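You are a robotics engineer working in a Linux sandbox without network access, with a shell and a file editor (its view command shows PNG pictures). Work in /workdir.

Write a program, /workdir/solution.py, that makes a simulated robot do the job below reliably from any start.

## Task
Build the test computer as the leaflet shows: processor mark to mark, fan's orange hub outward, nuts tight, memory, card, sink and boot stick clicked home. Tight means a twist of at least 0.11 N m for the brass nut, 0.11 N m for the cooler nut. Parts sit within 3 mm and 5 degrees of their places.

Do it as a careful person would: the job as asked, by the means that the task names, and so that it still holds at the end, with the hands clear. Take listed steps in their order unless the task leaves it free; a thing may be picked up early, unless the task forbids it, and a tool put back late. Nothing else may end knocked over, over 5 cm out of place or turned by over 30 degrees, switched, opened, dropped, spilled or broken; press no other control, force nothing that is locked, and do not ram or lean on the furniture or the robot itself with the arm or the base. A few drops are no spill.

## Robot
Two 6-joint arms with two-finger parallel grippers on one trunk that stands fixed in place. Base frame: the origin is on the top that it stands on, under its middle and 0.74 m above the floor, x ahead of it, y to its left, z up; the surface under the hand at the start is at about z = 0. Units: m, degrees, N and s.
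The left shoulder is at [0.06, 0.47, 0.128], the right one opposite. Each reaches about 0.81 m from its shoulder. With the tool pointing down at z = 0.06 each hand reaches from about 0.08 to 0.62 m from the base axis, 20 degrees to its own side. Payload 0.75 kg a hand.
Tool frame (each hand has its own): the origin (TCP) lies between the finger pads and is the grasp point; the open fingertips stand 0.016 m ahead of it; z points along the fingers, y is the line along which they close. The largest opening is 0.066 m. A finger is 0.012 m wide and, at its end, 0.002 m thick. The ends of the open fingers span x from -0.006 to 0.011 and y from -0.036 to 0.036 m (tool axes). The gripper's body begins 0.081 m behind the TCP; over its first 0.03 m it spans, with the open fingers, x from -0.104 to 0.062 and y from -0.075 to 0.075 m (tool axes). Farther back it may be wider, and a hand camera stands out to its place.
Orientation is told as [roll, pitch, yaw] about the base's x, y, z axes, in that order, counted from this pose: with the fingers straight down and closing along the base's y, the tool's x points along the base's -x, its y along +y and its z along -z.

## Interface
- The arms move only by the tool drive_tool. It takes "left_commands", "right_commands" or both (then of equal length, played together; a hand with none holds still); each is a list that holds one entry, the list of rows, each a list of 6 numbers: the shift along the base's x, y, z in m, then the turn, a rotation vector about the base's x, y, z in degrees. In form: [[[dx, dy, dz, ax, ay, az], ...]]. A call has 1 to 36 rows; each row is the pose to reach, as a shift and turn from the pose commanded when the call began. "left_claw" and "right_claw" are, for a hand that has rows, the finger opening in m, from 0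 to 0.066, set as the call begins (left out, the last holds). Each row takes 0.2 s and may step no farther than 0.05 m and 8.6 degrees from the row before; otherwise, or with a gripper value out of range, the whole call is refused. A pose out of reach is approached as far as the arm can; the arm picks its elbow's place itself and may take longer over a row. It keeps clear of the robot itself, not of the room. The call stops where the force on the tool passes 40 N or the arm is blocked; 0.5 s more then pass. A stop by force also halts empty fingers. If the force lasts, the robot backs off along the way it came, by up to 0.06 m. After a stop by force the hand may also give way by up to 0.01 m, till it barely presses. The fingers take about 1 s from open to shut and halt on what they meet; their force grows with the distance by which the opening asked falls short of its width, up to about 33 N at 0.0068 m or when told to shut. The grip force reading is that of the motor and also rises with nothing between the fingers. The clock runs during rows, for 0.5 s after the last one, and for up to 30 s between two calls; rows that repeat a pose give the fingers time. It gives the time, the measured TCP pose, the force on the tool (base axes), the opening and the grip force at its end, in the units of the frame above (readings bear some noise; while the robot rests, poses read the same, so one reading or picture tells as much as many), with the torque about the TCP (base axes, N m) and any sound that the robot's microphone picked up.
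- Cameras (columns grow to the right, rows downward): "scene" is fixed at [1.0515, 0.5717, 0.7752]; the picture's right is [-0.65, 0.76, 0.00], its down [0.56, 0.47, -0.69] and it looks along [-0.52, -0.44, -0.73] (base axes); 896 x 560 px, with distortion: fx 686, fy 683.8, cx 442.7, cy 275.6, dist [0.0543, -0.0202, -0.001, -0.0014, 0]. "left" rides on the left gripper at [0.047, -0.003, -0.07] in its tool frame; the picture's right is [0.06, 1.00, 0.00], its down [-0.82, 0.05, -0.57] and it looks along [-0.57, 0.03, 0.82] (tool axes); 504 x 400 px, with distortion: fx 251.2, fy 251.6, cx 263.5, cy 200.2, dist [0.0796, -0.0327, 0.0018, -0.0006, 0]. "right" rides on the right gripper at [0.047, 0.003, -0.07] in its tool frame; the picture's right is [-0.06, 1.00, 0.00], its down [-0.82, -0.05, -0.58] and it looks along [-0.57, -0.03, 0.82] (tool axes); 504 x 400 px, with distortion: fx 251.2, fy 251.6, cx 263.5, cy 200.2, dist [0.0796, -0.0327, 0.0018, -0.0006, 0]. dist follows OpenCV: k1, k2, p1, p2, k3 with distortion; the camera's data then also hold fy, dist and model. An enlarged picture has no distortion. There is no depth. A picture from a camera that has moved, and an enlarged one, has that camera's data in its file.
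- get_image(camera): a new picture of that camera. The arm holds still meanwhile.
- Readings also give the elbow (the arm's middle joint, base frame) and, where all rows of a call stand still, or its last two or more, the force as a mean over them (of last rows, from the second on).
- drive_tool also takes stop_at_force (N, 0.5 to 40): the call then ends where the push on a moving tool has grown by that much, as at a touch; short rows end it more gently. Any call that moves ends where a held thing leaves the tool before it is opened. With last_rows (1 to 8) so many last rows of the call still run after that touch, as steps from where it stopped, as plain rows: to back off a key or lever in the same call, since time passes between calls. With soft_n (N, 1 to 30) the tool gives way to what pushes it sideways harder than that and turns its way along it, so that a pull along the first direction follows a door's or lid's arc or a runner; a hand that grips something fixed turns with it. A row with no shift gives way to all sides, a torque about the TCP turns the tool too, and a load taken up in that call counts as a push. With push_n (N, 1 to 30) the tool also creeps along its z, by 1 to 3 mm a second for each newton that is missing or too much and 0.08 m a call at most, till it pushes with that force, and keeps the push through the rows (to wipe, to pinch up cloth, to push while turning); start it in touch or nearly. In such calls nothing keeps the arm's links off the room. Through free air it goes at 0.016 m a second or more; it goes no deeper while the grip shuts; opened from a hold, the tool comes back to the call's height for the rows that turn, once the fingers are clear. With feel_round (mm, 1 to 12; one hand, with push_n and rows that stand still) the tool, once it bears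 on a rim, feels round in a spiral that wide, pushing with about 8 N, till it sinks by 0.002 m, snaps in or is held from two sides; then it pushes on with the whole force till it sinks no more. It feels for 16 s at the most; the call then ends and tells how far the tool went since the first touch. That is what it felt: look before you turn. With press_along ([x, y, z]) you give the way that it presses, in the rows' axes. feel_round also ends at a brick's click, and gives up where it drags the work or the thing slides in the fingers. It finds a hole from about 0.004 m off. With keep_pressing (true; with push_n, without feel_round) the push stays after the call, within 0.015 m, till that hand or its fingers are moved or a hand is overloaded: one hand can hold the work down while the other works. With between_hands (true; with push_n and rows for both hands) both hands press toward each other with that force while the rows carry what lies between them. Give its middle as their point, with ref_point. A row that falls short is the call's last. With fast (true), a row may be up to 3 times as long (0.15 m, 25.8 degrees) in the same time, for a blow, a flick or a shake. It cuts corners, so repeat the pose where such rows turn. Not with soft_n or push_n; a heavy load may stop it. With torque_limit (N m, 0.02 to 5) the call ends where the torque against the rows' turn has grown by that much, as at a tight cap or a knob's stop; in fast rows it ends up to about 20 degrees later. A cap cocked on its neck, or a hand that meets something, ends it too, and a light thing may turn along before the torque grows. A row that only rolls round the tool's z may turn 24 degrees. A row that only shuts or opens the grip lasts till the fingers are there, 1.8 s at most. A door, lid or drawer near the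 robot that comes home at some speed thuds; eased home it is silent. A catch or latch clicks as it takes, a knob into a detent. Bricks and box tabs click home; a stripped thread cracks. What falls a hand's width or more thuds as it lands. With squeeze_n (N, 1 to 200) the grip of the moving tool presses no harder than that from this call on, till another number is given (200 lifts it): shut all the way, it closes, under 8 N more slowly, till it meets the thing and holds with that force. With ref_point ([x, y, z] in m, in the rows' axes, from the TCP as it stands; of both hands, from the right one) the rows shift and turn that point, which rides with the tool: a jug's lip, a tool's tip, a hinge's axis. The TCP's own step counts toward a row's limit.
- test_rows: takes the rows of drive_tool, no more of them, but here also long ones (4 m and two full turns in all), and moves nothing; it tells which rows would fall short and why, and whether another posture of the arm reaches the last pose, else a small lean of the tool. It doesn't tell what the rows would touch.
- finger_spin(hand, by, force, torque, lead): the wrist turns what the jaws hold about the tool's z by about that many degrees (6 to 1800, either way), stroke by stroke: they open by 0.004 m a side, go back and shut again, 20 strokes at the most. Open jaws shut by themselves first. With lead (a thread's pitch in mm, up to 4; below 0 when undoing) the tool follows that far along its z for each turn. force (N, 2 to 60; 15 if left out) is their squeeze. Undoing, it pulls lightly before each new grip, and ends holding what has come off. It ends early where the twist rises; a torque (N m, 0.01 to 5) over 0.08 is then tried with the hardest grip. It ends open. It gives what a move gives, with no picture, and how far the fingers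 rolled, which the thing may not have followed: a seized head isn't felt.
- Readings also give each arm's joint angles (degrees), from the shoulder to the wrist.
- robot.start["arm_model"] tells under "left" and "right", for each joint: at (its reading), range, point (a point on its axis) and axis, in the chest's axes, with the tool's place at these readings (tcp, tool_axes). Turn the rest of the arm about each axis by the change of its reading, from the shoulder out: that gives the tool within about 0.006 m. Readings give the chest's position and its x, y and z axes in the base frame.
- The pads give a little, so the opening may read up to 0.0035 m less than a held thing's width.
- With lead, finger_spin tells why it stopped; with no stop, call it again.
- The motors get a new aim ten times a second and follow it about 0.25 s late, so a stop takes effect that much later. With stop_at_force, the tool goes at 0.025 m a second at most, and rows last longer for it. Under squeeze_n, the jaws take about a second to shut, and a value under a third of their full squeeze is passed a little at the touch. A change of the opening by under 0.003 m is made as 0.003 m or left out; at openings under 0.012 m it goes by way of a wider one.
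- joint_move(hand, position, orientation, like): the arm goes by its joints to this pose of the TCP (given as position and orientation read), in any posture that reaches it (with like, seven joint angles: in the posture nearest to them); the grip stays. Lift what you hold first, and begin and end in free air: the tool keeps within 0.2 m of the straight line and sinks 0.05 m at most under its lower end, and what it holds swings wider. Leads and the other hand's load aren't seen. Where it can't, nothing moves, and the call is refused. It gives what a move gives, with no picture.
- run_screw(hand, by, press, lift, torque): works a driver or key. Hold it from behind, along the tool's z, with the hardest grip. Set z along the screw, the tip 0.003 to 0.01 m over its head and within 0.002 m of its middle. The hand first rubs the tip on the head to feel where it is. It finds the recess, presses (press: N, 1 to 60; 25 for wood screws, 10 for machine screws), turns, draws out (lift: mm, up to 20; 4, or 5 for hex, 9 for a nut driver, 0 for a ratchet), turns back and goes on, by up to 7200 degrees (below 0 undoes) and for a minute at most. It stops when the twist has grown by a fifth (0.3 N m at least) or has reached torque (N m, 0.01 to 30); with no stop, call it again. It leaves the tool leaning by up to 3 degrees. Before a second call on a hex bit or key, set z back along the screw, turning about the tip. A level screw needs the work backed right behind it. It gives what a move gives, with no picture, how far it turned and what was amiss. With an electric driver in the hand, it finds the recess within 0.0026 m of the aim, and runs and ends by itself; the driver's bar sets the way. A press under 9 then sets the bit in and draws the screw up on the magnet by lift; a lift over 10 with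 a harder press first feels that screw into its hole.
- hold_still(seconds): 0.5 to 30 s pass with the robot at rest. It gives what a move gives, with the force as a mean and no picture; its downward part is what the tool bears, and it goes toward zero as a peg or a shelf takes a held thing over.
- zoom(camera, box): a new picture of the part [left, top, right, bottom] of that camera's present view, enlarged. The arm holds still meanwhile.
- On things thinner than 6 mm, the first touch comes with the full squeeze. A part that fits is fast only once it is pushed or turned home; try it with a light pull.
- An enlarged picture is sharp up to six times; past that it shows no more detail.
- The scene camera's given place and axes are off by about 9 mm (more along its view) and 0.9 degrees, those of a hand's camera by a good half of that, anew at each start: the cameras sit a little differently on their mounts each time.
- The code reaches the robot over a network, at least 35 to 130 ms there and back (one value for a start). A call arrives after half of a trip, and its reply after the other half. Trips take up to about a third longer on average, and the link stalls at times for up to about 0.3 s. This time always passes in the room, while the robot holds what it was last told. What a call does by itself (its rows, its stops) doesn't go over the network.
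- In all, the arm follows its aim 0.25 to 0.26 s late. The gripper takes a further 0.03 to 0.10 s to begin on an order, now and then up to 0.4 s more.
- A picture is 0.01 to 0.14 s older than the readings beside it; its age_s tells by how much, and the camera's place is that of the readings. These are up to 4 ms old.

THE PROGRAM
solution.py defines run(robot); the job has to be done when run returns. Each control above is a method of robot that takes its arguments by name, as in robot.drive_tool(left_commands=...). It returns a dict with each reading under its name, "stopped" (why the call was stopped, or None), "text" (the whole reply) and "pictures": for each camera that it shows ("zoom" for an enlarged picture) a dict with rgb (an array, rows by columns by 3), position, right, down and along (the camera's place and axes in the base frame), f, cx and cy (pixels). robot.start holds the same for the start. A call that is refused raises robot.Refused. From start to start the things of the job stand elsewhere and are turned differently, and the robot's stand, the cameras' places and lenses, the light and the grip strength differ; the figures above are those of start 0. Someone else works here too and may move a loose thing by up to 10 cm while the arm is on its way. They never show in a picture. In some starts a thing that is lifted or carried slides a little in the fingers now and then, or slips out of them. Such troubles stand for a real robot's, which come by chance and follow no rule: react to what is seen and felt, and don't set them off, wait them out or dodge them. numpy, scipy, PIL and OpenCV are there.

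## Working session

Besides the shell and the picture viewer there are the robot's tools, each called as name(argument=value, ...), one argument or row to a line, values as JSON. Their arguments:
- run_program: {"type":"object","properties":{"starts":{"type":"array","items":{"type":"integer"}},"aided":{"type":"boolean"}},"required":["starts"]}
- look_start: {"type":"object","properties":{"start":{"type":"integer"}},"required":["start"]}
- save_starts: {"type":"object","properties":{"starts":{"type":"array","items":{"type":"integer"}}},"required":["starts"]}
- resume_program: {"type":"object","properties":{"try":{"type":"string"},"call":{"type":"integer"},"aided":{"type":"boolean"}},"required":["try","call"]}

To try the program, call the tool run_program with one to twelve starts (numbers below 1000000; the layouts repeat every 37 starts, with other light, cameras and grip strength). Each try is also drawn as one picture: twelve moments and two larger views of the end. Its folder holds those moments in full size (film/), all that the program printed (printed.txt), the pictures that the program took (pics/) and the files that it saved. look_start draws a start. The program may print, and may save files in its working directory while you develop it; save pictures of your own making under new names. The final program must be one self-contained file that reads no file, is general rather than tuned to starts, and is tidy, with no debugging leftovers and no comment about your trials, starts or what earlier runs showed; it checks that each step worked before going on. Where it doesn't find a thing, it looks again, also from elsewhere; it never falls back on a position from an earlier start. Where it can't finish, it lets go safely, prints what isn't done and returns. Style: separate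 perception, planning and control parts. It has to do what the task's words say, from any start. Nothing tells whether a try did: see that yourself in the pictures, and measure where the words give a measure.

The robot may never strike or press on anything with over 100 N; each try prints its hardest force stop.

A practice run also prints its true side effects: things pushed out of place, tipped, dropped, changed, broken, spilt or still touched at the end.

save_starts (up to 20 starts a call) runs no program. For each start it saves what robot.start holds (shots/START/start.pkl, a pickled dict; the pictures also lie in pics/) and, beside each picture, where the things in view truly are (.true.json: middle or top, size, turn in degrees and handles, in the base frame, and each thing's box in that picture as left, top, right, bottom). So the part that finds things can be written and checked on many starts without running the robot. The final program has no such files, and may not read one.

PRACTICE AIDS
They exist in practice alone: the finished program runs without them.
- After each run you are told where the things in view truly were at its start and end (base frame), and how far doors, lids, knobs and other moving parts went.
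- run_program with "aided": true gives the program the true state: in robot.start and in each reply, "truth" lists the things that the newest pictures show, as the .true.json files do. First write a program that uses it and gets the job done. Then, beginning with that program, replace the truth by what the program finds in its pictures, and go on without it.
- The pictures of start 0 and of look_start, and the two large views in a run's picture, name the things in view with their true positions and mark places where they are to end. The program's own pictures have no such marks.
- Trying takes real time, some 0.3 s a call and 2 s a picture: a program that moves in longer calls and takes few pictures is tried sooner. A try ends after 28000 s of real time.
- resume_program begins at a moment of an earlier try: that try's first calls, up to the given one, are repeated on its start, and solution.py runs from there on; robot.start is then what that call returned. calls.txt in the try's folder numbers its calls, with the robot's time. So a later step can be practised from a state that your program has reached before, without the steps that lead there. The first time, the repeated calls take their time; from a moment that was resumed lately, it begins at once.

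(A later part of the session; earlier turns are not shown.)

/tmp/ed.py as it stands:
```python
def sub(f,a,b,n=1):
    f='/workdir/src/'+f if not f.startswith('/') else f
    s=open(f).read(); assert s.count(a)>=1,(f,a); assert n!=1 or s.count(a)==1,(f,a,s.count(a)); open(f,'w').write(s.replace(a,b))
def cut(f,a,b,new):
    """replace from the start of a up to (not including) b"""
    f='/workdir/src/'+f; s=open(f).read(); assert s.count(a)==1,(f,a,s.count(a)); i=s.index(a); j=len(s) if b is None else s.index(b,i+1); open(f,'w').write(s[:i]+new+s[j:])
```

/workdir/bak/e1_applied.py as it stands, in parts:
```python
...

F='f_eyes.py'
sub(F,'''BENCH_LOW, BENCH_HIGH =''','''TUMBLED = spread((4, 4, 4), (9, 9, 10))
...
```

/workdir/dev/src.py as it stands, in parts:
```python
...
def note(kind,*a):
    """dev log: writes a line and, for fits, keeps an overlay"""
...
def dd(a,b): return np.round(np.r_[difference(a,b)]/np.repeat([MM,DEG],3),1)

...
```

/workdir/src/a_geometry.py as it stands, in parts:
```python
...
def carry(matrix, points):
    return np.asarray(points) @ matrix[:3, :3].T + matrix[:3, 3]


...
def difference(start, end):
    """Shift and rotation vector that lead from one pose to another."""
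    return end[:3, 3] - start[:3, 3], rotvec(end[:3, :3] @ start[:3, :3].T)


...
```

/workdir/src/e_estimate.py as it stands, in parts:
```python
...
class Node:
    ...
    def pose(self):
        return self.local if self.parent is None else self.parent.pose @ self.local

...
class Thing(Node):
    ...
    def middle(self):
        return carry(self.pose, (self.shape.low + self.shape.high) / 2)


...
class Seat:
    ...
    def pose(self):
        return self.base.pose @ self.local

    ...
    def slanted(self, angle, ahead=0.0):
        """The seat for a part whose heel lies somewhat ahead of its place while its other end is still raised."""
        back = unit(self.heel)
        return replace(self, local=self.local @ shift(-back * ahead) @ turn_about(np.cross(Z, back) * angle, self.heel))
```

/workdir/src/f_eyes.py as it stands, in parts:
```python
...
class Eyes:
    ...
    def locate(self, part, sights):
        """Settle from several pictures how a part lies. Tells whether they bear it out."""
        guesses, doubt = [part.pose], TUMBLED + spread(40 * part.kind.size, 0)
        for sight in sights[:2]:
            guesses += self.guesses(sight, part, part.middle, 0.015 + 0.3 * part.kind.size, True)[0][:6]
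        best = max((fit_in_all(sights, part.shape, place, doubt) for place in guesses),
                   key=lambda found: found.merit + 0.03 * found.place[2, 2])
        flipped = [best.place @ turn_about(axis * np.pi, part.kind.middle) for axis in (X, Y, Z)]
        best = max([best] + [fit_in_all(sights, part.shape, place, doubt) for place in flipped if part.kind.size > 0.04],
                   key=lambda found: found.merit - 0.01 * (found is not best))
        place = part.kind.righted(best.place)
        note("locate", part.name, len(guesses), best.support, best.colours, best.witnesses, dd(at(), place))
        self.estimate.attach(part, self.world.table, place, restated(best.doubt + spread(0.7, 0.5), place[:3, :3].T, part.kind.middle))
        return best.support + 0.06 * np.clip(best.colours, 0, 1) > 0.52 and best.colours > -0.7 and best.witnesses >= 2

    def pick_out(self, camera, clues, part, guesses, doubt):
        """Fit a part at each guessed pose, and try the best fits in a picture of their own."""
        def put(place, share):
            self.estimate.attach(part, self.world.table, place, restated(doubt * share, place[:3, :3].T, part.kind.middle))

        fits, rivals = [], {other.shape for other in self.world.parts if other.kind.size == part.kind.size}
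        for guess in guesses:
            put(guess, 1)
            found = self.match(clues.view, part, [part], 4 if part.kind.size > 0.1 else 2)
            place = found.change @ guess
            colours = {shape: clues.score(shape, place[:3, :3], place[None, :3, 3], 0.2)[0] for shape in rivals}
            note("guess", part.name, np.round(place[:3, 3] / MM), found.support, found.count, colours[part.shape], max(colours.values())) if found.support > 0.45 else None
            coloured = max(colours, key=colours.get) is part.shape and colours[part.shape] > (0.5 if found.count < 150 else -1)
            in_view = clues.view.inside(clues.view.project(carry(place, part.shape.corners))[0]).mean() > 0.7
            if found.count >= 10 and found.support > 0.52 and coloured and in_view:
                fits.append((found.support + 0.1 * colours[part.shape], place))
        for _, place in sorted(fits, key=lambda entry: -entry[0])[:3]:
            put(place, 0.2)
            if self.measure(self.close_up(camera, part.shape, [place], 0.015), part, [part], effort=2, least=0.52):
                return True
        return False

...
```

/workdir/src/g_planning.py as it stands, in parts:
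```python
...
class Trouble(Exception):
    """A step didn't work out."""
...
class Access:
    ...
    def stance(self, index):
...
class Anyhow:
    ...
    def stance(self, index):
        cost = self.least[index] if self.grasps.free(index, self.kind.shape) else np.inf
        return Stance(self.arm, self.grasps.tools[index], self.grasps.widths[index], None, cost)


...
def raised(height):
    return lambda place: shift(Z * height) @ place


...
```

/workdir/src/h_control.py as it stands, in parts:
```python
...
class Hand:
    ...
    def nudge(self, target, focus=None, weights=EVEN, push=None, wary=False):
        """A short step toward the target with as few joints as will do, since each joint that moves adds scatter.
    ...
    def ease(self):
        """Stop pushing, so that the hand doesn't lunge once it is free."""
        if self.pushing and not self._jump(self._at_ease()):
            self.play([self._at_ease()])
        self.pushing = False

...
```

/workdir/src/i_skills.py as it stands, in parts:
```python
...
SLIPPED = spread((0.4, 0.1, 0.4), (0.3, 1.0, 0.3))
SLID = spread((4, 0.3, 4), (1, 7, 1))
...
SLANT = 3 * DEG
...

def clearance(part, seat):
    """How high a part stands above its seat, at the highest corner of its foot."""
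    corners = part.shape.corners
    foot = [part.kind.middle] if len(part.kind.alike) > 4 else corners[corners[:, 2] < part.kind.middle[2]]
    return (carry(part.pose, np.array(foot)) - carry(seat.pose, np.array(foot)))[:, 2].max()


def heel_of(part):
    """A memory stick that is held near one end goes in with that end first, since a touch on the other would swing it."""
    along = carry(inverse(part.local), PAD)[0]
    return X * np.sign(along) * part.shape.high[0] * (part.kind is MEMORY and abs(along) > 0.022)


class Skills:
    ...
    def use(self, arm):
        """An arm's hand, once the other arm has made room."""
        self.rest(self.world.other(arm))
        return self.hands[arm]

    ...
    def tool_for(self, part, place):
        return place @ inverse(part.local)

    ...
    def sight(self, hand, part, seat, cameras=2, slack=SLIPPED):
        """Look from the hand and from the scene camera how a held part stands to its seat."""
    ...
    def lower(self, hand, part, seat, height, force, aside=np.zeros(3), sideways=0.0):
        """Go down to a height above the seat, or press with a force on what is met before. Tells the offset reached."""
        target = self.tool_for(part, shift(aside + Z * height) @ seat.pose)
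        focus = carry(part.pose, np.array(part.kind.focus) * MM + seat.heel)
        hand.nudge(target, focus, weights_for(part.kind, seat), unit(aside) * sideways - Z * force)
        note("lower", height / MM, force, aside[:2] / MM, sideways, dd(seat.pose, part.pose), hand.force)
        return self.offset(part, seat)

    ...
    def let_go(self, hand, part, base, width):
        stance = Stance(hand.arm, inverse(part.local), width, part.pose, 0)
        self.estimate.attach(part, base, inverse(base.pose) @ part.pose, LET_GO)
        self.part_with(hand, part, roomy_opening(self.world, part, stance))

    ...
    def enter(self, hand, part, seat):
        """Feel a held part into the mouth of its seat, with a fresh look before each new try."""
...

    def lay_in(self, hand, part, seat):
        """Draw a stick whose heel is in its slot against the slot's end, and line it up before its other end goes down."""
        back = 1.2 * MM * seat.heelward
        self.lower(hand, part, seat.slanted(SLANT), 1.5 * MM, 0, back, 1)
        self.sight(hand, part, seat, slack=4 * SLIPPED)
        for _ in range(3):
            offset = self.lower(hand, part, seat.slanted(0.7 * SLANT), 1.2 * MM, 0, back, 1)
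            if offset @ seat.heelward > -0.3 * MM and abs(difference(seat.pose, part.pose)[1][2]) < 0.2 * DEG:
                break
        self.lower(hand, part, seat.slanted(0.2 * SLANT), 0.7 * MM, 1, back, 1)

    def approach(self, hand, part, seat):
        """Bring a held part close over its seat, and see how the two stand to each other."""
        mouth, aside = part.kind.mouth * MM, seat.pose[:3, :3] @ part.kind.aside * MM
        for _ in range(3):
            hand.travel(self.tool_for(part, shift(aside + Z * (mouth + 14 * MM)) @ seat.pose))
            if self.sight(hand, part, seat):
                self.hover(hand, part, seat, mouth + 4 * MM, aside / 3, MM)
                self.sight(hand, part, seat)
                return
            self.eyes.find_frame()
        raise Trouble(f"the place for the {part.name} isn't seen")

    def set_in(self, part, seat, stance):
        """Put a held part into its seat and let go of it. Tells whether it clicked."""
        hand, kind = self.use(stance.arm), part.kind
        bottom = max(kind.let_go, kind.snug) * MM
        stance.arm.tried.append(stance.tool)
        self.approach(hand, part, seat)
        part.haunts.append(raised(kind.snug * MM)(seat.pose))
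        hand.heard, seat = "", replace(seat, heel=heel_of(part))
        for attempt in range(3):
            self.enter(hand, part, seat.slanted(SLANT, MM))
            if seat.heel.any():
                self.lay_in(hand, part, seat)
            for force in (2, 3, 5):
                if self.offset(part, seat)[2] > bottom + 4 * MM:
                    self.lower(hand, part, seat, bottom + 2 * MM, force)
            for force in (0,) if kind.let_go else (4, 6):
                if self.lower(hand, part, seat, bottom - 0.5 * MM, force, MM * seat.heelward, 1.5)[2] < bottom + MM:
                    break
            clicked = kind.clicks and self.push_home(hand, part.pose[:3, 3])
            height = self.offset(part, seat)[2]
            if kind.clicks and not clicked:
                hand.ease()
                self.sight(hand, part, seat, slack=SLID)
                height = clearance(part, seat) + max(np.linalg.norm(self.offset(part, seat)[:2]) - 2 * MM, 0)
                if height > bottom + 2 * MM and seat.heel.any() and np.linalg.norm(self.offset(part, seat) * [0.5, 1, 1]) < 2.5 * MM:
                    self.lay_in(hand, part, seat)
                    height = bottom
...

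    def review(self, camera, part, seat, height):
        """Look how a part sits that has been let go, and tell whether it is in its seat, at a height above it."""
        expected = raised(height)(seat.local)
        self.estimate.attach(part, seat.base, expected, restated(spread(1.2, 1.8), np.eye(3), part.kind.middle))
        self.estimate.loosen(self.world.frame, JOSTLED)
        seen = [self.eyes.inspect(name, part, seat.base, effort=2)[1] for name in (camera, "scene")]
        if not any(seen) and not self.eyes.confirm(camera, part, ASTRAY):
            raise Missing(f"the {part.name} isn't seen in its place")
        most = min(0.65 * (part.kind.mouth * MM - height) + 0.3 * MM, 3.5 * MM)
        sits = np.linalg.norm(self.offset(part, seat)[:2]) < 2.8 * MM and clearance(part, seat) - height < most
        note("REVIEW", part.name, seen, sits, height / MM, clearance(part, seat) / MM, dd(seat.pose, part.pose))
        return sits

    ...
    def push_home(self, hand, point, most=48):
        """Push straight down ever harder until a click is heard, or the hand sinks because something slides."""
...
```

```bash
cd /workdir; cat src/h_control.py; cat dev/src.py
```

```text
# ======================================================================================
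# Control: moving the soft, sticky joints to where they are wanted
# ======================================================================================

SAG = np.radians([0, -0.115, -0.115, -0.8, -0.7, 0])
DEAD_BAND = np.radians([0.28, 0.33, 0.52, 0.15, 0.13, 0.3])
DEAD_BAND_PER_LOAD = np.radians([0, 0.035, 0, 0, 0, 0])
STIFFNESS = np.array([100, 310, 350, 70, 80, 14])
ROW_SCATTER = spread(1.0, 0.12)
JOINT_SCATTER = np.radians([0.04, 0.04, 0.06, 0.1, 0.1, 0.1])
JOINT_SETS = np.array(list(product((False, True), repeat=6)))[1:]
MOST_ROWS, LONGEST_ROW, WIDEST_TURN, STRIDE = 36, 0.049, 8.4 * DEG, 0.044
EVEN = np.array([1, 1, 1, 0.03, 0.03, 0.03])


class Dropped(Trouble):
    """The fingers have lost what they held."""


class Refusal(Trouble):
    """The robot hasn't taken an order."""


class Hand:
    """Drives one arm. It aims each joint past its goal by the joint's sag and friction, which it learns as it goes."""

    def __init__(self, robot, world, arm):
        self.robot, self.world, self.arm, self.name = robot, world, arm, arm.name
        self.learnt = np.zeros((6, 2))
        self.unsure = np.tile(np.diag(np.radians([0.15, 0.1]) ** 2), (6, 1, 1))
        self.reply, self.heard, self.free_twist = robot.start, "", 0.08
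        self.load, self.held_width, self.pushing = 0.0, None, False
        self._lose_track()

    @property
    def tool(self):
        return self.arm.tool.pose

    @property
    def force(self):
        return self.world.stand.pose[:3, :3] @ self.reply[self.name + "_force"]

    @property
    def twist(self):
        """The torque on the tool about the vertical."""
        return self.reply[self.name + "_torque"][2]

    @property
    def heard_click(self):
        return "snap" in self.heard or "click" in self.heard

    def lead(self, joints, heading):
        """How far the motors must aim past the joints to keep them there, or to move them on in the heading."""
        now = posture(joints)
        weight = now.gravity()
        band = DEAD_BAND + DEAD_BAND_PER_LOAD * np.abs(weight) + self.learnt[:, 1]
        return SAG * weight + self.load * now.jacobian(now.tool[:3, 3])[2] / STIFFNESS + self.learnt[:, 0] + heading * band

    def _learn(self, aim, heading, drift, scatter):
        self.unsure += np.diag([drift, 0.015 * DEG]) ** 2
        miss = aim - self.arm.joints - self.lead(self.arm.joints, heading)
        for joint in np.flatnonzero((heading != 0) & (np.abs(miss) < 0.9 * DEG)):
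            row = np.array([1, heading[joint]])
            cross = self.unsure[joint] @ row
            gain = cross / (row @ cross + scatter[joint] ** 2)
            self.learnt[joint] += gain * miss[joint]
            self.unsure[joint] -= np.outer(gain, cross)

    def _row_scatter(self):
        now = posture(self.arm.joints)
        back = np.linalg.pinv(now.jacobian(now.tool[:3, 3]))
        return np.sqrt(np.diag(back @ ROW_SCATTER @ back.T))

    def _pose_for(self, aim):
        return self.arm.nominal @ posture(aim).tool

    def _at_ease(self):
        """The commanded pose under which the arm stays where it is and presses on nothing."""
        return self._pose_for(self.arm.joints + self.lead(self.arm.joints, 0))

    def _lose_track(self):
        """After a call that moved the commanded pose by itself, guess it from the readings."""
        self.command, self.exact = self._at_ease(), False

    def _call(self, name, **arguments):
        try:
            self.reply = getattr(self.robot, name)(**arguments)
        except self.robot.Refused as refusal:
            raise Refusal(str(refusal)) from refusal
        self.heard += "".join(text for text in self.reply["text"].splitlines() if text.startswith("heard"))
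        for arm in self.world.arms.values():
            arm.read(self.reply)
        done = not self.reply["stopped"] and "out of reach" not in self.reply["text"]
        if not done:
            self._lose_track()
        if self.held_width is not None:
            if self.arm.opening < self.held_width - max(1.2 * MM, 0.3 * self.held_width):
                self.load, self.held_width = 0.0, None
                raise Dropped(f"it slipped out of the {self.name} hand")
            if "left the tool" in self.reply["text"]:
                self.shut()
                raise Trouble(f"it came loose in the {self.name} hand")
        return done

    def _jump(self, command):
        """Set the commanded pose outright, which is more exact than rows. Tells whether the robot took the order."""
        angles = Rotation.from_matrix(command[:3, :3] @ DOWN).as_euler("xyz", degrees=True)
        before = self.command, self.exact
        self.command, self.exact = command, True
        try:
            self._call("joint_move", hand=self.name, position=command[:3, 3].tolist(), orientation=angles.tolist(),
                       like=list(self.reply[self.name + "_joint angles"]))
        except Refusal as refusal:
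            note("REFUSED", str(refusal))
            self.command, self.exact = before
            return False
        return True

    def play(self, commands, claw=None, **options):
        """Run through commanded poses, a row for each. Tells whether all of them were run."""
        rows, scale = [self.command], 3 if options.get("fast") else 1
        for command in commands:
            start = rows[-1]
            move, turn = difference(start, command)
            count = int(max(np.linalg.norm(move) / LONGEST_ROW, np.linalg.norm(turn) / WIDEST_TURN) / scale) + 1
            rows += [between(start, command, (index + 1) / count) for index in range(count)]
        if claw is not None:
            overrun = MM if 0 < claw < self.arm.opening - 3 * MM else 0
            options[self.name + "_claw"] = float(np.clip(claw + overrun, 0, WIDEST))
        for first in range(1, len(rows), MOST_ROWS):
            batch = rows[first:first + MOST_ROWS]
            steps = [np.r_[move, turn / DEG].tolist() for move, turn in (difference(self.command, row) for row in batch)]
            before, self.command = self.command, batch[-1]
            try:
                if not self._call("drive_tool", **{self.name + "_commands": [steps]}, **options):
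                    return False
            except Refusal:
                self.command = before
                raise
        return True

    def follow(self, waypoints, claw=None, longest=STRIDE, shortest=8 * MM, free=True, before=0, after=0):
        """Go along a path in joint space that begins where the arm is, with some still rows before and after."""
        expected, commands, self.pushing = self.arm.joints, [self._at_ease()] * before, False
        for joints in paced([self.arm.joints] + list(waypoints), longest, shortest)[0]:
            heading = np.sign(joints - expected) * (np.abs(joints - expected) > 0.06 * DEG)
            expected = np.where(heading != 0, joints, expected)
            aim = expected + self.lead(expected, heading)
            commands.append(self._pose_for(aim))
        done = self.play(commands + commands[-1:] * after, claw, fast=bool(longest > LONGEST_ROW))
        if done and free and self.exact:
            self._learn(aim, heading, 0.1 * DEG, self._row_scatter())
        return done

    def slide(self, target, claw=None, **options):
        """Move the tool along a straight line."""
        return self.follow(line(self.arm, self.tool, target), claw, **options)

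    def get_clear(self, opening, room=8 * MM):
        """Draw back until the hand has some room round it, also with its fingers at another opening."""
        waypoints = way_out(self.world, self.arm, max(opening, self.arm.opening), room)
        if waypoints:
            self.follow(waypoints)

    def travel(self, target, claw=None):
        """Bring the tool to a pose by a free way. The fingers move only where they have room for it."""
        if claw is not None and abs(claw - self.arm.opening) < 1.5 * MM:
            claw = None
        if claw is not None:
            router = Router(self.world, self.arm, max(self.arm.opening, claw))
            if min(router.room(self.arm.joints), router.room(self.arm.joints_for(target)[0])) < 8 * MM:
                self.get_clear(claw)
                self.play([self.command], claw)
                claw = None
        for lowest in (0, 0.25, 0.39):
            router = Router(self.world, self.arm, max(self.arm.opening, claw or 0))
            done = self.follow(router.way(self.arm.joints, self.arm.joints_for(target)[0], lowest), claw)
            if not self.exact:
                self._jump(self._at_ease())
            if done or np.linalg.norm(self.miss(target) * EVEN) < 8 * MM:
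                return
        raise Trouble(f"the {self.name} arm is blocked")

    def miss(self, target, focus=None):
        """The shift at focus and the turn that are left to the target."""
        focus = self.tool[:3, 3] if focus is None else focus
        change = target @ inverse(self.tool)
        return np.r_[carry(change, focus) - focus, rotvec(change)]

    def nudge(self, target, focus=None, weights=EVEN, push=None, wary=False):
        """A short step toward the target with as few joints as will do, since each joint that moves adds scatter.
        With push, a force at focus, the motors lean on as far as it takes to exert it there.
        A wary step may land on something, so nothing is learnt from it if it ends short."""
        focus = self.tool[:3, 3] if focus is None else focus
        effect, way = self.arm.linkage.effect(focus), unit(self.miss(target, focus)[:3])
        weighted, wanted = effect * weights[:, None], self.miss(target, focus) * weights
        whole = self.arm.joints_for(target)[0] - self.arm.joints
        if 0.5 * DEG < np.abs(whole).max() < 25 * DEG and np.linalg.norm(wanted) > 4 * MM:
            wanted = weighted @ whole
        columns = weighted[None] * JOINT_SETS[:, None]
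        steps = np.linalg.solve(columns.transpose(0, 2, 1) @ columns + 0.004 ** 2 * np.eye(6),
                                (wanted @ columns)[..., None])[..., 0]
        costs = ((steps @ weighted.T - wanted) ** 2).sum(axis=1) + JOINT_SETS @ ((weighted * JOINT_SCATTER) ** 2).sum(axis=0)
        step = steps[(costs + 0.01 ** 2 * (steps ** 2).sum(axis=1)).argmin()]
        strain = np.zeros(6) if push is None else effect[:3].T @ push / STIFFNESS
        aim = self.arm.joints + step + strain + self.lead(self.arm.joints + step, np.sign(step))
        self.pushing = push is not None
        exact = self._jump(self._pose_for(aim))
        if not exact:
            self.play([self._pose_for(aim)])
        if self.exact and push is None and not (wary and self.miss(target, focus)[:3] @ way > 2 * MM):
            self._learn(aim, np.sign(step), 0.02 * DEG, JOINT_SCATTER if exact else self._row_scatter())

    def settle(self, target, tolerance, focus=None, weights=EVEN, tries=5, wary=False):
        """Nudge until the readings show the tool near enough to the target; tells the miss that is left."""
        for attempt in range(tries + 1):
            left = np.linalg.norm(self.miss(target, focus) * weights)
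            if left < tolerance * (1 + 0.15 * attempt) or attempt == tries:
                return left
            self.nudge(target, focus, weights, wary=wary)

    def haul(self, target, tries=24):
        """Drag what the fingers hold over the table in short steps, pulling harder whenever it sticks."""
        pull = 6.0
        for _ in range(tries):
            miss, before = self.miss(target)[:3] * [1, 1, 0], self.tool[:3, 3]
            if np.linalg.norm(miss) < 4 * MM or pull > 30:
                return
            step = unit(miss) * min(np.linalg.norm(miss), 8 * MM)
            self.nudge(shift(step - miss) @ target, push=unit(miss) * pull)
            share = (self.tool[:3, 3] - before) @ step / (step @ step)
            pull += 2 * (share < 0.3) - 1.5 * (share > 1.2)
            note("haul", pull, self.miss(target)[:3] / MM, self.force)

    def ease(self):
        """Stop pushing, so that the hand doesn't lunge once it is free."""
        if self.pushing and not self._jump(self._at_ease()):
            self.play([self._at_ease()])
        self.pushing = False

    def shut(self):
        """Close the fingers and tell how far apart they stay."""
        self.ease()
        self.play([self._at_ease()], 0)
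        return self.arm.opening

    def open(self, opening):
        self.pushing |= self.load > 0.5
        self.load, self.held_width = 0.0, None
        self.ease()
        self.play([self._at_ease()], opening)
import glob,os,sys,time,pickle,json
for f in sorted(glob.glob('/workdir/src/*.py')): exec(compile(open(f).read(),f,'exec'))
from lib import load_pic, save
np.set_printoptions(precision=2,suppress=True,linewidth=190)
def start(n): return pickle.load(open(f'/workdir/shots/{n}/start.pkl','rb'))
def tile(ims,cols):
    h=max(i.shape[0] for i in ims); w=max(i.shape[1] for i in ims); rows=-(-len(ims)//cols)
    out=np.zeros((h*rows,w*cols,3),np.uint8)
    for k,i in enumerate(ims): out[k//cols*h:k//cols*h+i.shape[0],k%cols*w:k%cols*w+i.shape[1]]=i
    return out
def draw(v,bodies,others=[],col=(255,0,255),im=None,spacing=5):
    im=v.rgb.copy() if im is None else im
    o=outline(v,bodies,others,spacing,limit=20000)
    for p in v.project(o.points)[0]: cv2.circle(im,(int(round(p[0]*16)),int(round(p[1]*16))),8,col,-1,cv2.LINE_AA,4)
    return im
def wire(v,bodies,col=(0,255,0),im=None):
    im=v.rgb.copy() if im is None else im
    for sh,T in bodies:
        for s in sh.solids:
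            p,d=v.project(carry(T,s.corners*MM))
            if d.min()>.01: cv2.polylines(im,[cv2.convexHull((p*16).astype(np.int32))],True,col,1,cv2.LINE_AA,4)
    return im
DEBUG=False; NOTED=[]; EYES=[None]; OUT=[sys.stdout]; REC=[None]
def log(*a): print(*([f'[{REC[0].n} {REC[0].t:.0f}]'] if REC[0] else []),*[np.round(x,2) if isinstance(x,(float,np.floating)) else x for x in a],file=OUT[0],flush=True)
def note(kind,*a):
    """dev log: writes a line and, for fits, keeps an overlay"""
    if kind in('measure','fingers'):
        v,root,things,F,seen=a; cam=getattr(v.camera,'label','?'); k=len(NOTED); NOTED.append(1)
        log(f'   #{k} {cam} {getattr(root,"name","fingers")}: {"ok" if seen else "NO"} s={F.support:.2f} n={F.count} z={F.surprise:.1f}',np.round(F.step[:3]/MM,1),np.round(F.step[3:]/DEG,1))
        if things and REC[0]:
            keep=v.pose; v.pose=inverse(F.change)@keep
            im=draw(v,[t.body for t in things],[(s,inverse(F.change)@T) for s,T in EYES[0].occluders(v,things)],spacing=6); v.pose=keep
            cv2.imwrite(f'ov/{k:03d}.jpg',im[...,::-1],[1,85])
    else: log(kind,*a)
class TimeUp(BaseException): pass
class Rec:
    cap=1e9
    def __init__(s,robot):
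        s.r=robot; s.start=robot.start; s.Refused=robot.Refused; s.n=0; s.t=robot.start['t']; REC[0]=s; OUT[0]=open('log.txt','w'); os.makedirs('ov',exist_ok=True)
        s.f=open('log.pkl','wb'); pickle.dump(('start',{},robot.start),s.f); s.snap=None
    def __getattr__(s,n):
        def f(**k):
            if s.t>s.cap: raise TimeUp()
            S=s.snap() if s.snap and n=='zoom' else None
            r=getattr(s.r,n)(**k); s.n+=1; s.t=r.get('t',s.t); rr=dict(r); rr['pictures']={c:{**p,'rgb':cv2.imencode('.jpg',p['rgb'],[1,95])[1]} for c,p in (r.get('pictures') or {}).items()}; rr['snap']=S
            pickle.dump((n,k,rr),s.f); s.f.flush()
            if r.get('stopped'): log('   STOPPED',r['stopped'])
            extra=[l for l in r['text'].split('\n') if not l.startswith(('t:','left_','right_','chest','left joints','right joints'))]
            if extra and n not in('zoom','get_image'): log('   TEXT',' | '.join(extra)[:300])
            return r
        return f
def loadlog(run,decode=True):
    L=[]
    with open(f'/workdir/runs/{run}/log.pkl','rb') as f:
        try:
            while 1: L.append(pickle.load(f))
        except EOFError: pass
    if len(L)==1: L=L[0]
    for n,k,r in L[1:]:
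        for p in r['pictures'].values():
            if decode: p['rgb']=cv2.imdecode(p['rgb'],1)
    return L
def ovs(run,ks,cols=3,name='ov'):
    ims=[cv2.imread(f'/workdir/runs/{run}/ov/{k:03d}.jpg')[...,::-1] for k in ks]
    ims=[np.ascontiguousarray(i[:,130:-130] if i.shape[1]>600 else cv2.resize(i,(636,500),interpolation=cv2.INTER_CUBIC)) for i in ims]
    for i,k in zip(ims,ks): cv2.putText(i,str(k),(5,20),0,.7,(255,255,0),2)
    save(tile(ims,cols),name)
def label(w,eyes):
    w.scene.label='scene'; EYES[0]=eyes
    for h,a in w.arms.items(): a.camera.label=h
def dump(w,hands,name='state.pkl'):
    """picklable snapshot of the estimate"""
    idx={id(n):i for i,n in enumerate(w.estimate.nodes)}
    S=dict(cov=w.estimate.covariance.copy(),nodes=[{k:(idx.get(id(v)) if k=='parent' else v) for k,v in vars(n).items() if k in('parent','local','joints','offsets','known','moved','haunts')} for n in w.estimate.nodes],
           hands={x.name:{k:v for k,v in vars(x).items() if k in('learnt','unsure','load','held_width','command','exact')} for x in hands.values()},open={h:a.opening for h,a in w.arms.items()},mount={h:a.mount for h,a in w.arms.items()})
    if name: pickle.dump(S,open(name,'wb'))
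    return pickle.loads(pickle.dumps(S))
def restore(w,hands,S):
    w.estimate.covariance=S['cov'].copy()
    for n,d in zip(w.estimate.nodes,S['nodes']):
        for k,v in d.items(): setattr(n,k,(None if v is None else w.estimate.nodes[v]) if k=='parent' else v)
        if 'joints' in d: n.place(n.joints)
    for x in hands.values(): vars(x).update(S['hands'][x.name])
    for h,a in w.arms.items(): a.opening=S['open'][h]; a.mount=S.get('mount',{}).get(h,a.mount)

def from_truth(w,n):
    """dev only: put scattered parts where the saved truth has them"""
    T=json.load(open(f'/workdir/shots/{n%37}/pics/000_scene.true.json'))['things']; F=next(t for t in T if t['name']=='test frame')
    lay=inverse(at(F['centre'][0]*1e3,F['centre'][1]*1e3,0,F['yaw']-90))
    for nm,parts in(('cooler fan',[w.fan]),('tower cooler',[w.cooler]),('chipset sink',[w.sink]),('brass nut',w.brass_nuts),('cooler nut',w.cooler_nuts)):
        for t,p in zip([t for t in T if t['name']==nm],parts):
            P=lay@at(t['centre'][0]*1e3,t['centre'][1]*1e3,t['foot_top_z'][0]*1e3,0 if 'nut' in nm else t['yaw']-90)
            if np.linalg.norm(P[:2,3]-p.local[:2,3])>.008 and nm!='tower cooler' or np.linalg.norm(P[:2,3]-p.local[:2,3])>.02: p.local=P; p.moved=True; w.estimate.loosen(p,spread((1.5,1.5,.3),(.3,.3,1)))
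def begin(robot):
    """dev: wrap the robot"""
    robot=Rec(robot); n=int(os.getcwd().split('start')[-1])
    J=Job(robot,first_look(robot)); label(J.world,J.eyes); robot.snap=lambda:dump(J.world,J.skills.hands,None)
    return robot,n,J
def dd(a,b): return np.round(np.r_[difference(a,b)]/np.repeat([MM,DEG],3),1)

def sabotage(J,part,height,side=(0,0),tilt=(0,0)):
    """dev: let a part fall once, shortly after it is taken, to exercise the recovery"""
    S=J.skills; real=S.take; done=[]
    def take(p,stance):
        real(p,stance)
        if (p is part or p.name==part) and not done:
            done.append(1); hand=S.hands[stance.arm]
            T=shift(np.r_[side,height-30]*MM)@turn_about(np.r_[tilt,0]*DEG,p.middle)@hand.tool
            if height>30: hand.slide(raised((height-30)*MM)(hand.tool))
            hand.slide(T); log('DROP',p.name,dd(at(),p.pose))
            hand.play([hand.command],hand.held_width+(0.012 if any(tilt) else 0.005)); hand.play([hand.command],0)
    S.take=take
def drive_steps(robot,n,J,steps,go_on=True):
    import traceback,resource
    try:
        try: J.survey()
        except Exception as e: log('FAILED survey',traceback.format_exc()[-900:]); print('survey',repr(e)); return
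        for i in steps:
            log('=====',i,J.steps[i].title)
            try: J.carry_out(J.steps[i])
            except Exception as e:
                log('FAILED',traceback.format_exc()[-900:]); print(i,repr(e))
                try: J.finish()
                except Exception: log('FAILED finish',traceback.format_exc()[-700:]); return
                if i==0: return
        log('===== end'); J.finish()
    except TimeUp: log('TIME UP'); print('time up')
    finally: log('RSS',resource.getrusage(0).ru_maxrss//1024,'cpu',time.process_time())

def offline(run,i=None,decode=False):
    """dev: a Job in the state of a logged zoom call"""
    L=loadlog(run,decode) if isinstance(run,str) else run
    class R: start=L[0][2]
    J=Job(R,R.start); label(J.world,J.eyes)
    if i is not None:
        while L[i][2].get('snap') is None: i+=1
        restore(J.world,J.skills.hands,L[i][2]['snap'])
    return L,J,J.world
def logged_view(L,w,i):
    n,k,r=L[i]; p=dict(r['pictures']['zoom'])
    if p['rgb'].ndim<3: p['rgb']=cv2.imdecode(p['rgb'],1)
    return View(p,w.scene if k['camera']=='scene' else w.arms[k['camera']].camera)
def raws(run,idx,cols=3,name='t',size=(504,396)):
    L=loadlog(run,False) if isinstance(run,str) else run; ims=[]
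    for i in idx:
        p=L[i][2]['pictures'].get('zoom')
        if p is None: continue
        im=cv2.imdecode(p['rgb'],1)
        if im.shape[1]>600: im=im[:,90:-90]
        im=cv2.resize(im,size); cv2.putText(im,str(i),(5,20),0,.7,(255,255,0),2); ims.append(im)
    save(tile(ims,cols),name)
```

```bash
cd /workdir; grep -n "class Seat" -A32 src/e_estimate.py; sed -n 60,174p src/b_parts.py; cat dev/ed.py; cat lg; cat dev/dry.py | head -120
```

```text
250:class Seat:
251-    """Where a part is to end, relative to the thing that takes it. The heel is the point of its foot that goes in first."""
252-    base: Thing
253-    local: np.ndarray
254-    heel: np.ndarray = field(default_factory=lambda: np.zeros(3))
255-
256-    @property
257-    def pose(self):
258-        return self.base.pose @ self.local
259-
260-    @property
261-    def heelward(self):
262-        return unit(self.pose[:3, :3] @ self.heel)
263-
264-    def slanted(self, angle, ahead=0.0):
265-        """The seat for a part whose heel lies somewhat ahead of its place while its other end is still raised."""
266-        back = unit(self.heel)
267-        return replace(self, local=self.local @ shift(-back * ahead) @ turn_about(np.cross(Z, back) * angle, self.heel))
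    screws: bool = False
    stands: bool = False
    focus: tuple = (0, 0, 0)
    crown: tuple = (0, 0)
    aside: tuple = (0, 0, 0)
    weight: float = 0.1
    play: float = 0.0

    @cached_property
    def middle(self):
        return (self.shape.low + self.shape.high) / 2

    @cached_property
    def size(self):
        return np.linalg.norm(self.shape.high - self.shape.low) / 2

    @cached_property
    def attitudes(self):
        """The ways in which it stands or lies steadily on a level top, as far as their outlines differ."""
        found = {}
        for tip, yaw in product((0 * X, 90 * X, -90 * X, 90 * Y, -90 * Y, 180 * X), range(0, 360, 15)):
            turned = at(yaw=yaw) @ pose(rot(tip * DEG))
            looks = (pose((turned @ a @ b @ c)[:3, :3]) for a, b, c in product(self.alike, self.twins, self.same))
            extent = np.abs(pose(rot(tip * DEG))[:3, :3]) @ (self.shape.high - self.shape.low)
            if extent[:2].min() > 0.24 * extent[2]:
                found.setdefault(min(map(fingerprint, looks)), turned[:3, :3])
        return sorted(found.values(), key=lambda axes: -round(axes[2, 2]))

    @cached_property
    def grasps(self):
        found = []
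        for pinch in self.pinches:
            inward = -Z if abs(pinch.axis[2]) < 0.5 else X
            for tool, cost in pinch.tools(inward):
                found += [(turn @ tool, pinch.width * MM, cost) for turn in self.alike]
        return Grasps.listed(found)

    def righted(self, place):
        """The most upright of the poses that can't be told from a given one."""
        return max((place @ turn for turn in self.same), key=lambda each: 10 * each[2, 2] + np.trace(each))

    def lying_grasps(self, place):
        """Grasps from above on a part that lies any way: deep enough to reach its faces, yet clear of what it lies on."""
        found = []
        for hold, turn in product(self.holds, self.alike):
            down = -(place @ turn)[2, :3]
            if abs(hold.axis @ down) > 0.8:
                continue
            floor = (self.shape.skin @ down).max()
            for tool, cost in hold.tools(unit(down - hold.axis * (hold.axis @ down))):
                lowest = (carry(tool, TIP) @ down).max() + abs(hold.axis @ down) * hold.width * MM / 2
                for lift in max(lowest - floor + 0.8 * MM, 0) + np.array([0, 2.5 * MM]):
                    if lift * (tool[:3, 2] @ down) < 4.9 * MM and lift * abs(tool[:3, 0] @ down) < 3 * MM:
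                        found.append((turn @ shift(-lift * down) @ tool, hold.width * MM, cost + 4 + lift / MM))
        return Grasps.listed(found)


def fingerprint(matrix):
    return np.round(matrix[:3] * [99.7, 99.7, 99.7, 1997]).astype(int).tobytes()


def turns(count, axis=Z, centre=(0, 0, 0)):
    return [turn_about(axis * 2 * np.pi * index / count, np.array(centre) * MM) for index in range(count)]


def grid(xs, ys, zs, middle=(0, 0), cost=0.0):
    """Spots for the pads: the worse the farther from the middle, and each level a little worse than the one before."""
    return [(x, y, z, cost + np.hypot(x - middle[0], y - middle[1]) / 15 + 0.4 * rank)
            for x, y, (rank, z) in product(xs, ys, enumerate(zs))]


def nut_kind(colour):
    return Kind(nut(colour), [Pinch(Y, 15.7, grid([0], [0], (8, 9.5, 12)))],
                [Pinch(Y, 15.7, grid([0], [0], [7.9])), Pinch(Z, 12.9, grid([0], [0], [6.45]))],
                mouth=7.2, snug=4.2, alike=turns(24), stands=True, screws=True)


BOARD = Kind(board(), [Pinch(Y, 44.5, grid([3.4], [0], (4.8, 5.6, 6.4), (3.4, 0)), 45),
                       Pinch(X, 44.5, grid([20], [16.6], (4.8, 5.6, 6.4), (20, 0)), 45)], [], mouth=9, weight=3)
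BRASS_NUT, COOLER_NUT = nut_kind(BRASS), nut_kind(GUNMETAL)
COIN = Kind(coin(), [Pinch(X, 3.2, grid([0], [0], (15, 17, 19)), 0)], [Pinch(Y, 20, grid([0], [0], [10]))],
            mouth=8.4, alike=turns(24, X, (0, 0, 10)), play=4.5)
SINK = Kind(sink(), [Pinch(X, 24, grid([0], (0, -9, 9), (9, 12))), Pinch(Y, 36, grid([0], [0], (9, 12)))],
            [Pinch(axis, width, grid([0], [0], [8.5])) for axis, width in ((X, 24), (Y, 36), (Z, 17))],
            mouth=3.5, snug=1.1, alike=turns(2), clicks=True, stands=True)
PROCESSOR = Kind(processor(), [Pinch(axis, 35, grid([0], [0], (5.6, 6.3, 7, 7.6)), 40) for axis in (X, Y)],
                 [Pinch(axis, 35, grid([0], [0], [2.3])) for axis in (X, Y)], mouth=2, twins=turns(4), stands=True)
CONTACT_FRAME = Kind(
    contact_frame(),
    [Pinch(Y, 56, grid((0, -18, 18), [0], (5, 5.8, 6.6))), Pinch(X, 56, grid([0], (0, -18, 18), (5, 5.8, 6.6))),
     Pinch(Y, 5.45, grid([0], (25.3, -25.3), (5, 5.8, 6.6))), Pinch(X, 5.45, grid((25.3, -25.3), [0], (5, 5.8, 6.6)))],
    [Pinch(Y, 5.45, grid((0, -15, 15), (25.3, -25.3), [3.25])), Pinch(X, 5.45, grid((25.3, -25.3), (0, -15, 15), [3.25])),
     Pinch(Z, 6.5, grid((25.3, -25.3), (25.3, 0, -25.3), [3.25]) + grid([0], (25.3, -25.3), [3.25]))],
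    mouth=4.7, same=[a @ b for a, b in product(turns(4), turns(2, X, (0, 0, 3.25)))], stands=True)
COOLER = Kind(cooler(), [Pinch(Y, 40, grid((0, -22, 22), [0], (92, 99)), 100)],
              [Pinch(Y, 40, grid((-28, 28), [0], (80, 95))), Pinch(X, 18.2, grid([0], (-50, 50), [9.5])),
               Pinch(X, 35.6, grid([0], (-12, 12), [4]))], mouth=10, weight=3, stands=True)
FAN = Kind(fan(), [Pinch(Y, 25, grid([0], [0], [77]) + grid((-30, 30), [0], [74]), 100)],
           [Pinch(Y, 25, grid((-35, 0, 35), [0], (75, 5)) + grid((-35, 35), [0], [40]))],
           mouth=45, let_go=10, twins=turns(2), same=turns(4, Y, (0, 0, 40)), weight=1, aside=(0, -6, 0), stands=True)
MEMORY = Kind(memory(), [Pinch(Y, 6.6, grid((0, -15, 15, -30, 30, -50, 52), [0], (29, 34)), 100)],
              [Pinch(Y, 6.6, grid((0, -25, 25, -52, 52), [0], (30, 17))), Pinch(Z, 40, grid((0, -20, 20, -40, 40), [0], [20]))],
              mouth=4.5, snug=0.7, twins=turns(2), clicks=True, weight=0.3)
CARD_TAB = Pinch(Z, 1.6, grid([14], [111], [111.2]))
CARD = Kind(card(), [Pinch(X, 30.8, grid([14.6], (0, -20, 20, -45, 45), [92], (14.6, 0))
                           + grid([14.6], (0, -20, 20), (76, 62), (14.6, 0), 2), 100)],
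            [Pinch(X, 30.8, grid([14.6], (0, -35, 35, -70, 80), (95, 22), (14.6, 0)) + grid([14.6], (-70, 80), [58], (14.6, 0)))],
            mouth=8.2, snug=1.6, clicks=True, focus=(7, 55, 55), crown=(4, 0), weight=3)
BOOT_STICK = Kind(boot_stick(), [Pinch(X, 9.1, grid([0], (0, -5, 5), (36, 41, 31, 26, 21)), 90),
                                 Pinch(Y, 18, grid([0], [0], (36, 41, 22)), 90)],
                  [Pinch(axis, width, grid([0], [0], (28, 38, 18))) for axis, width in ((X, 9.1), (Y, 18))],
                  mouth=7.6, snug=4, same=turns(2), clicks=True)
DRIVE = Kind(drive(), [Pinch(Y, 9.7, grid((0, -20, 20), [0], [88]), 100)],
             [Pinch(Y, 9.7, grid((-28, 0, 28), [0], (92, 8)) + grid((-28, 28), [0], [50]))],
             mouth=31, same=turns(2), weight=0.6)
def sub(f,a,b,n=1):
    f='/workdir/src/'+f if not f.startswith('/') else f
    s=open(f).read(); assert s.count(a)>=1,(f,a); assert n!=1 or s.count(a)==1,(f,a,s.count(a)); open(f,'w').write(s.replace(a,b))
def cut(f,a,b,new):
    """replace from the start of a up to (not including) b"""
    f='/workdir/src/'+f; s=open(f).read(); assert s.count(a)==1,(f,a,s.count(a)); i=s.index(a); j=len(s) if b is None else s.index(b,i+1); open(f,'w').write(s[:i]+new+s[j:])
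#!/bin/bash
# lg RUN [pattern-from] [n]: filtered log
grep -v -E '#|crept|guess|haul|stroke |travel|stops so far|^.[0-9]+ [0-9]+. (lower|push|at grasp|sight) ' runs/$1/log.txt | sed -e 's/np.True_/T/g; s/np.False_/F/g; s/  */ /g' | cut -c1-170
"""kinematic dry run of the whole job: perfect arms, no pictures"""
import src,resource
from src import *
def dry(n,upto=18,quiet=True,prep=None,first=0):
    S=start(n)
    class R: start=S
    J=Job(R,S); w=J.world; sk=J.skills
    T=json.load(open(f'/workdir/shots/{n%37}/pics/000_scene.true.json'))['things']; F=next(t for t in T if t['name']=='test frame')
    w.stand.local=inverse(at(F['centre'][0]*1e3,F['centre'][1]*1e3,0,F['yaw']-90))
    from_truth(w,n)
    for p in w.parts:
        if p.local[2,3]==0 and abs(p.local[0,3]-.06)<1e-6:
            p.local=next(at(x,y,4) for x,y in[(145,222),(145,259),(145,296),(145,333),(145,370),(90,300),(110,420)] if all(np.linalg.norm(q.local[:2,3]-np.array([x,y])*MM)>.025 for q in w.parts if q is not p))
        p.known=True
    def search(s,p,r): raise Missing('search')
    Skills.search=search
    msgs=[]
    def note_(kind,*a):
        if kind in('ROUTE','travel','STROKE','TROUBLE','SWING'): msgs.append((kind,)+a)
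    src.note=note_
    def put(h,j,claw=None):
        h.arm.linkage.place(np.array(j))
        if claw is not None: h.arm.opening=claw if claw>0 else getattr(h,'want',0)
        return True
    Hand.follow=lambda h,wp,claw=None,**k: put(h,wp[-1],claw)
    Hand.nudge=lambda h,t,*a,**k: put(h,h.arm.joints_for(t)[0])
    Hand.play=lambda h,c,claw=None,**k: put(h,h.arm.joints,claw)
    Hand._jump=lambda h,c: True
    Hand.haul=lambda h,t: h.nudge(t)
    Hand.heard_click=True
    if not hasattr(Skills,'grip0'): Skills.grip0=Skills.grip
    def grip(s,hand,part,stance): hand.want=stance.width; Skills.grip0(s,hand,part,stance); hand.want=0
    Skills.grip=grip
    def swivel(s,hand,tools,claw,before,after=0): put(hand,hand.arm.joints_for(tools)[0][-1],claw or .0157); hand.reply={**hand.reply,hand.name+'_torque':[0,0,.15*after]}
    Skills.swivel=swivel
    Skills.examine=lambda s,p:True
    E=J.eyes; E.inspect=lambda *a,**k:(True,True); E.confirm=E.measure=E.tell_apart=E.find_frame=E.view=lambda *a,**k:True
    for a in w.arms.values(): sk.rest(a)
    d=plan_drag(w)
    if d: sk.drag_frame(*d)
    out=[]
    for i,step in enumerate(J.steps[:upto]):
        if i<first:
            p=next(p for p in step.parts if p not in J.seated); p.parent,p.local=step.seat.base,step.seat.local; J.seated[p]=step.seat; continue
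        if prep and i==first: prep(J)
        t=time.process_time(); msgs.clear()
        try: J.carry_out(step)
        except Trouble as e: msgs.append(('FAIL',str(e)))
        r='+'.join(''.join(f'{a}{c}' for a,c,_ in m[2])+('a' if m[3] else '') for m in msgs if m[0]=='ROUTE')
        tr=[round(m[3]) for m in msgs if m[0]=='travel' and m[3]>2]
        out.append(f'{i}:{r} {time.process_time()-t:.0f}s'+(f' T{tr}' if tr else '')+''.join(f' !!{m[1]}' for m in msgs if m[0] in('TROUBLE','FAIL'))[:150])
    return J,out
if __name__=='__main__':
    for n in map(int,sys.argv[1:]):
        J,out=dry(n); print(n,' | '.join(out),'RSS',resource.getrusage(0).ru_maxrss//1024,flush=True)
```

```bash
cd /workdir; cp -r src bak/src_019; cat > /tmp/e1.py <<'EOF'
from ed import *
cut('i_skills.py','    def lay_in(self, hand, part, seat):','    def approach(self, hand, part, seat):','''    def lay_in(self, hand, part, seat):
        """Draw a stick whose heel is in its slot against the slot's end, line it up and lower its other end.
        Tells whether it lies in the slot."""
        back = 1.2 * MM * seat.heelward
        self.lower(hand, part, seat.slanted(SLANT), 0.5 * MM, 1, back, 2)
        self.sight(hand, part, seat, slack=4 * SLIPPED)
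        for _ in range(3):
            offset = self.lower(hand, part, seat.slanted(0.7 * SLANT), 0.5 * MM, 1, back, 1.5)
            if offset @ seat.heelward > -0.3 * MM and abs(difference(seat.pose, part.pose)[1][2]) < 0.2 * DEG:
                break
        for share in (0.2, -0.2):
            self.lower(hand, part, seat.slanted(share * SLANT), 0, 2, back, 1.5)
        self.sight(hand, part, seat, slack=4 * SLIPPED)
        return np.linalg.norm(self.offset(part, seat) * [0.7, 1, 1]) < 2.8 * MM

    def push_in(self, hand, part, seat, slack):
        """Take a part from the mouth of its seat on down, and home if it is one that clicks. Tells whether it got down."""
        kind = part.kind
        bottom = max(kind.let_go, kind.snug) * MM
        for force in (2, 3, 5):
            if self.offset(part, seat)[2] > bottom + 4 * MM:
                self.lower(hand, part, seat, bottom + 2 * MM, force)
        for force in (0,) if kind.let_go else (4, 6):
            if self.lower(hand, part, seat, bottom - 0.5 * MM, force)[2] < bottom + MM:
                break
        height = self.offset(part, seat)[2]
        if kind.clicks:
            if self.push_home(hand, part.pose[:3, 3]):
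                return True
            hand.ease()
            self.sight(hand, part, seat, slack=SLID)
            height = clearance(part, seat) + max(np.linalg.norm(self.offset(part, seat)[:2]) - 2 * MM, 0)
        return height < bottom + slack + 0.5 * kind.let_go * MM

''')
cut('i_skills.py','    def set_in(self, part, seat, stance):','    def review(self, camera','''    def set_in(self, part, seat, stance):
        """Put a held part into its seat and let go of it. Tells whether it clicked."""
        hand, kind = self.use(stance.arm), part.kind
        stance.arm.tried.append(stance.tool)
        self.approach(hand, part, seat)
        part.haunts.append(raised(kind.snug * MM)(seat.pose))
        hand.heard, seat = "", replace(seat, heel=heel_of(part))
        for slack in (1.2 * MM, 1.9 * MM, 2.6 * MM):
            self.enter(hand, part, seat.slanted(SLANT, MM))
            if self.lay_in(hand, part, seat) if seat.heel.any() else self.push_in(hand, part, seat, slack):
                clicked = kind.clicks and hand.heard_click
                self.let_go(hand, part, seat.base, stance.width)
                return clicked
            note("STUCK", dd(seat.pose, part.pose))
            hand.nudge(self.tool_for(part, raised((kind.mouth + 4) * MM)(seat.pose)))
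            self.sight(hand, part, seat, slack=SLID)
        raise Trouble(f"the {part.name} sticks in its place")

''')
sub('i_skills.py','''        most = min(0.65 * (part.kind.mouth * MM - height) + 0.3 * MM, 3.5 * MM)
''','''        most = min(0.65 * (part.kind.mouth * MM - height) + 0.3 * MM, 3.5 * MM)
        most += MM * (not part.kind.clicks and np.abs(foot_offsets(part, seat)[:, :2]).max() < 0.8 * MM)
''')
cut('i_skills.py','def clearance(part, seat):','def heel_of(part):','''def foot_offsets(part, seat):
    """How far the corners of a part's foot are from their places in a seat."""
    corners = part.shape.corners
    foot = np.array([part.kind.middle] if len(part.kind.alike) > 4 else corners[corners[:, 2] < part.kind.middle[2]])
    return carry(part.pose, foot) - carry(seat.pose, foot)


def clearance(part, seat):
    """How high a part stands above its seat, at the highest corner of its foot."""
    return foot_offsets(part, seat)[:, 2].max()


''')
sub('f_eyes.py','''        return best.support + 0.06 * np.clip(best.colours, 0, 1) > 0.52 and best.colours > -0.7 and best.witnesses >= 2''',
'''        miscoloured = best.colours < -0.7 and (best.support < 0.7 or part.kind.screws)
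        return best.support + 0.06 * np.clip(best.colours, 0, 1) > 0.52 and not miscoloured and best.witnesses >= 2''')
sub('f_eyes.py','''            in_view = clues''','''            coloured |= found.count >= 150 and found.support > 0.7 and len(rivals) == 1
            in_view = clues''')
EOF
./py /tmp/e1.py; grep -n "review\|most +=" src/i_skills.py | head; time ./py dev/dry.py 3 14
```

```text
434:    def review(self, camera, part, seat, height):
443:        most += MM * (not part.kind.clicks and np.abs(foot_offsets(part, seat)[:, :2]).max() < 0.8 * MM)
3 0:r2r2 1s T[2] | 1:l3l4r1r1+r2r1 5s | 2:l3l4 2s | 3:l2l2r2r3a 1s | 4:l8l7r2r3+r2r3 8s | 5:l2l4r3r3+r3r3 3s | 6:l4l5r4r3+r4r3 20s | 7:l2l3r1r2+r2r2 1s | 8:l1l4 2s | 9:l3l4r6r2+r6r2 20s | 10:l1l2r2r2+r2r2 1s T[6, 5] | 11:l4l2r2r4a 1s | 12:l4l2r2r3a 1s | 13:r1r2 0s T[4] | 14:l3l2 1s | 15:l3l1r1r3a 1s | 16:l1l4 0s | 17:l1l2 0s RSS 248
cooler nut: no room for the hand
cooler nut: search
cooler nut: search
cooler nut: search
cooler nut: search
cooler nut: search
cooler nut: search
cooler nut: search
14 0:r2r2 0s T[2] | 1:l4l3r1r1+r2r1 4s | 2:l2l4 1s | 3:l2l2r2r3a 1s | 4:l8l7r2r3+r2r3 8s | 5:l2l4r3r3+r3r3 3s | 6:l4l5r4r3+r4r3 21s | 7:l2l3r1r2+r2r2 1s | 8:l3l4 4s | 9: 35s !!Trouble('no room for the hand') !!Missing('search') !!Missing('search') !!Missing('search') !!Missing('search') !!Missing('search') !!Missing('sear | 10:l1l2r2r2+r2r2 1s T[6, 5] | 11:l4l2r2r4a 1s | 12:l4l2r2r3a 1s | 13:r1r2 0s T[4] | 14:l3l2 1s | 15:l3l1r1r3a 1s | 16:l1l4 0s | 17:l1l2 0s RSS 255
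real	2m34.405s
user	2m33.126s
sys	0m1.244s
```

```bash
cd /workdir; for b in $(ls runs | cut -d_ -f1 | sort -u); do n=$(ls -d runs/${b}_* | wc -l); tot=0; mx=0; t0=9999999999; t1=0; for d in runs/${b}_*; do [ -d $d ] || continue; c=$(wc -l < $d/calls.txt 2>/dev/null || echo 0); tot=$((tot+c)); [ $c -gt $mx ] && mx=$c; s=$(stat -c %W $d); e=$(stat -c %Y $d/calls.txt 2>/dev/null || echo 0); [ $s -lt $t0 ] && t0=$s; [ $e -gt $t1 ] && t1=$e; done; echo $b starts $n calls $tot max $mx secs $((t1-t0)) per_call_total $(python3 -c "print(round(($t1-$t0)/max($tot,1),2), round(($t1-$t0)/max($mx,1),2))"); done; grep -h RSS runs/016_*/log.txt; df -h /workdir | tail -1; du -sh runs
```

```text
001 starts 1 calls 8 max 8 secs -1798511092 per_call_total -224813886.5 -224813886.5
003 starts 1 calls 11 max 11 secs -1798511092 per_call_total -163501008.36 -163501008.36
004 starts 1 calls 13 max 13 secs -1798511096 per_call_total -138347007.38 -138347007.38
005 starts 3 calls 180 max 60 secs -1798511096 per_call_total -9991728.31 -29975184.93
006 starts 5 calls 86 max 21 secs -1798511096 per_call_total -20912919.72 -85643385.52
007 starts 4 calls 524 max 132 secs -1798511099 per_call_total -3432273.09 -13625084.08
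008 starts 2 calls 81 max 51 secs -1798511103 per_call_total -22203840.78 -35264923.59
009 starts 2 calls 138 max 69 secs -1798511103 per_call_total -13032689.15 -26065378.3
010 starts 6 calls 174 max 69 secs -1798511107 per_call_total -10336270.73 -26065378.36
011 starts 1 calls 197 max 197 secs -1798511107 per_call_total -9129498.01 -9129498.01
012 starts 4 calls 540 max 238 secs -1798511111 per_call_total -3330576.13 -7556769.37
013 starts 4 calls 1281 max 394 secs -1798511120 per_call_total -1403989.95 -4564749.04
014 starts 12 calls 4566 max 598 secs -1798511132 per_call_total -393892.06 -3007543.7
015 starts 12 calls 3427 max 670 secs -1798512295 per_call_total -524806.62 -2684346.71
016 starts 12 calls 14662 max 1542 secs -1798517496 per_call_total -122665.22 -1166353.76
017 starts 12 calls 5567 max 888 secs -1798532280 per_call_total -323070.29 -2025374.19
018 starts 10 calls 1980 max 414 secs -1798537172 per_call_total -908352.11 -4344292.69
019 starts 12 calls 2809 max 388 secs -1798541269 per_call_total -640278.13 -4635415.64
[1283 2305] RSS 483 cpu 811.37
[1295 2300] RSS 585 cpu 294.03
[1119 1904] RSS 350 cpu 156.34
[367 2313] RSS 426 cpu 2020.69
[1222 2303] RSS 351 cpu 231.6
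[1338 2302] RSS 386 cpu 243.16
[1542 2301] RSS 454 cpu 307.05
[1268 2318] RSS 452 cpu 677.85
[1229 2098] RSS 362 cpu 188.09
[1148 2301] RSS 604 cpu 1014.46
[1497 2303] RSS 351 cpu 254.43
[1354 2276] RSS 434 cpu 361.5
/dev/vda        252G  9.7G   72G  12% /
8.0G	runs
```

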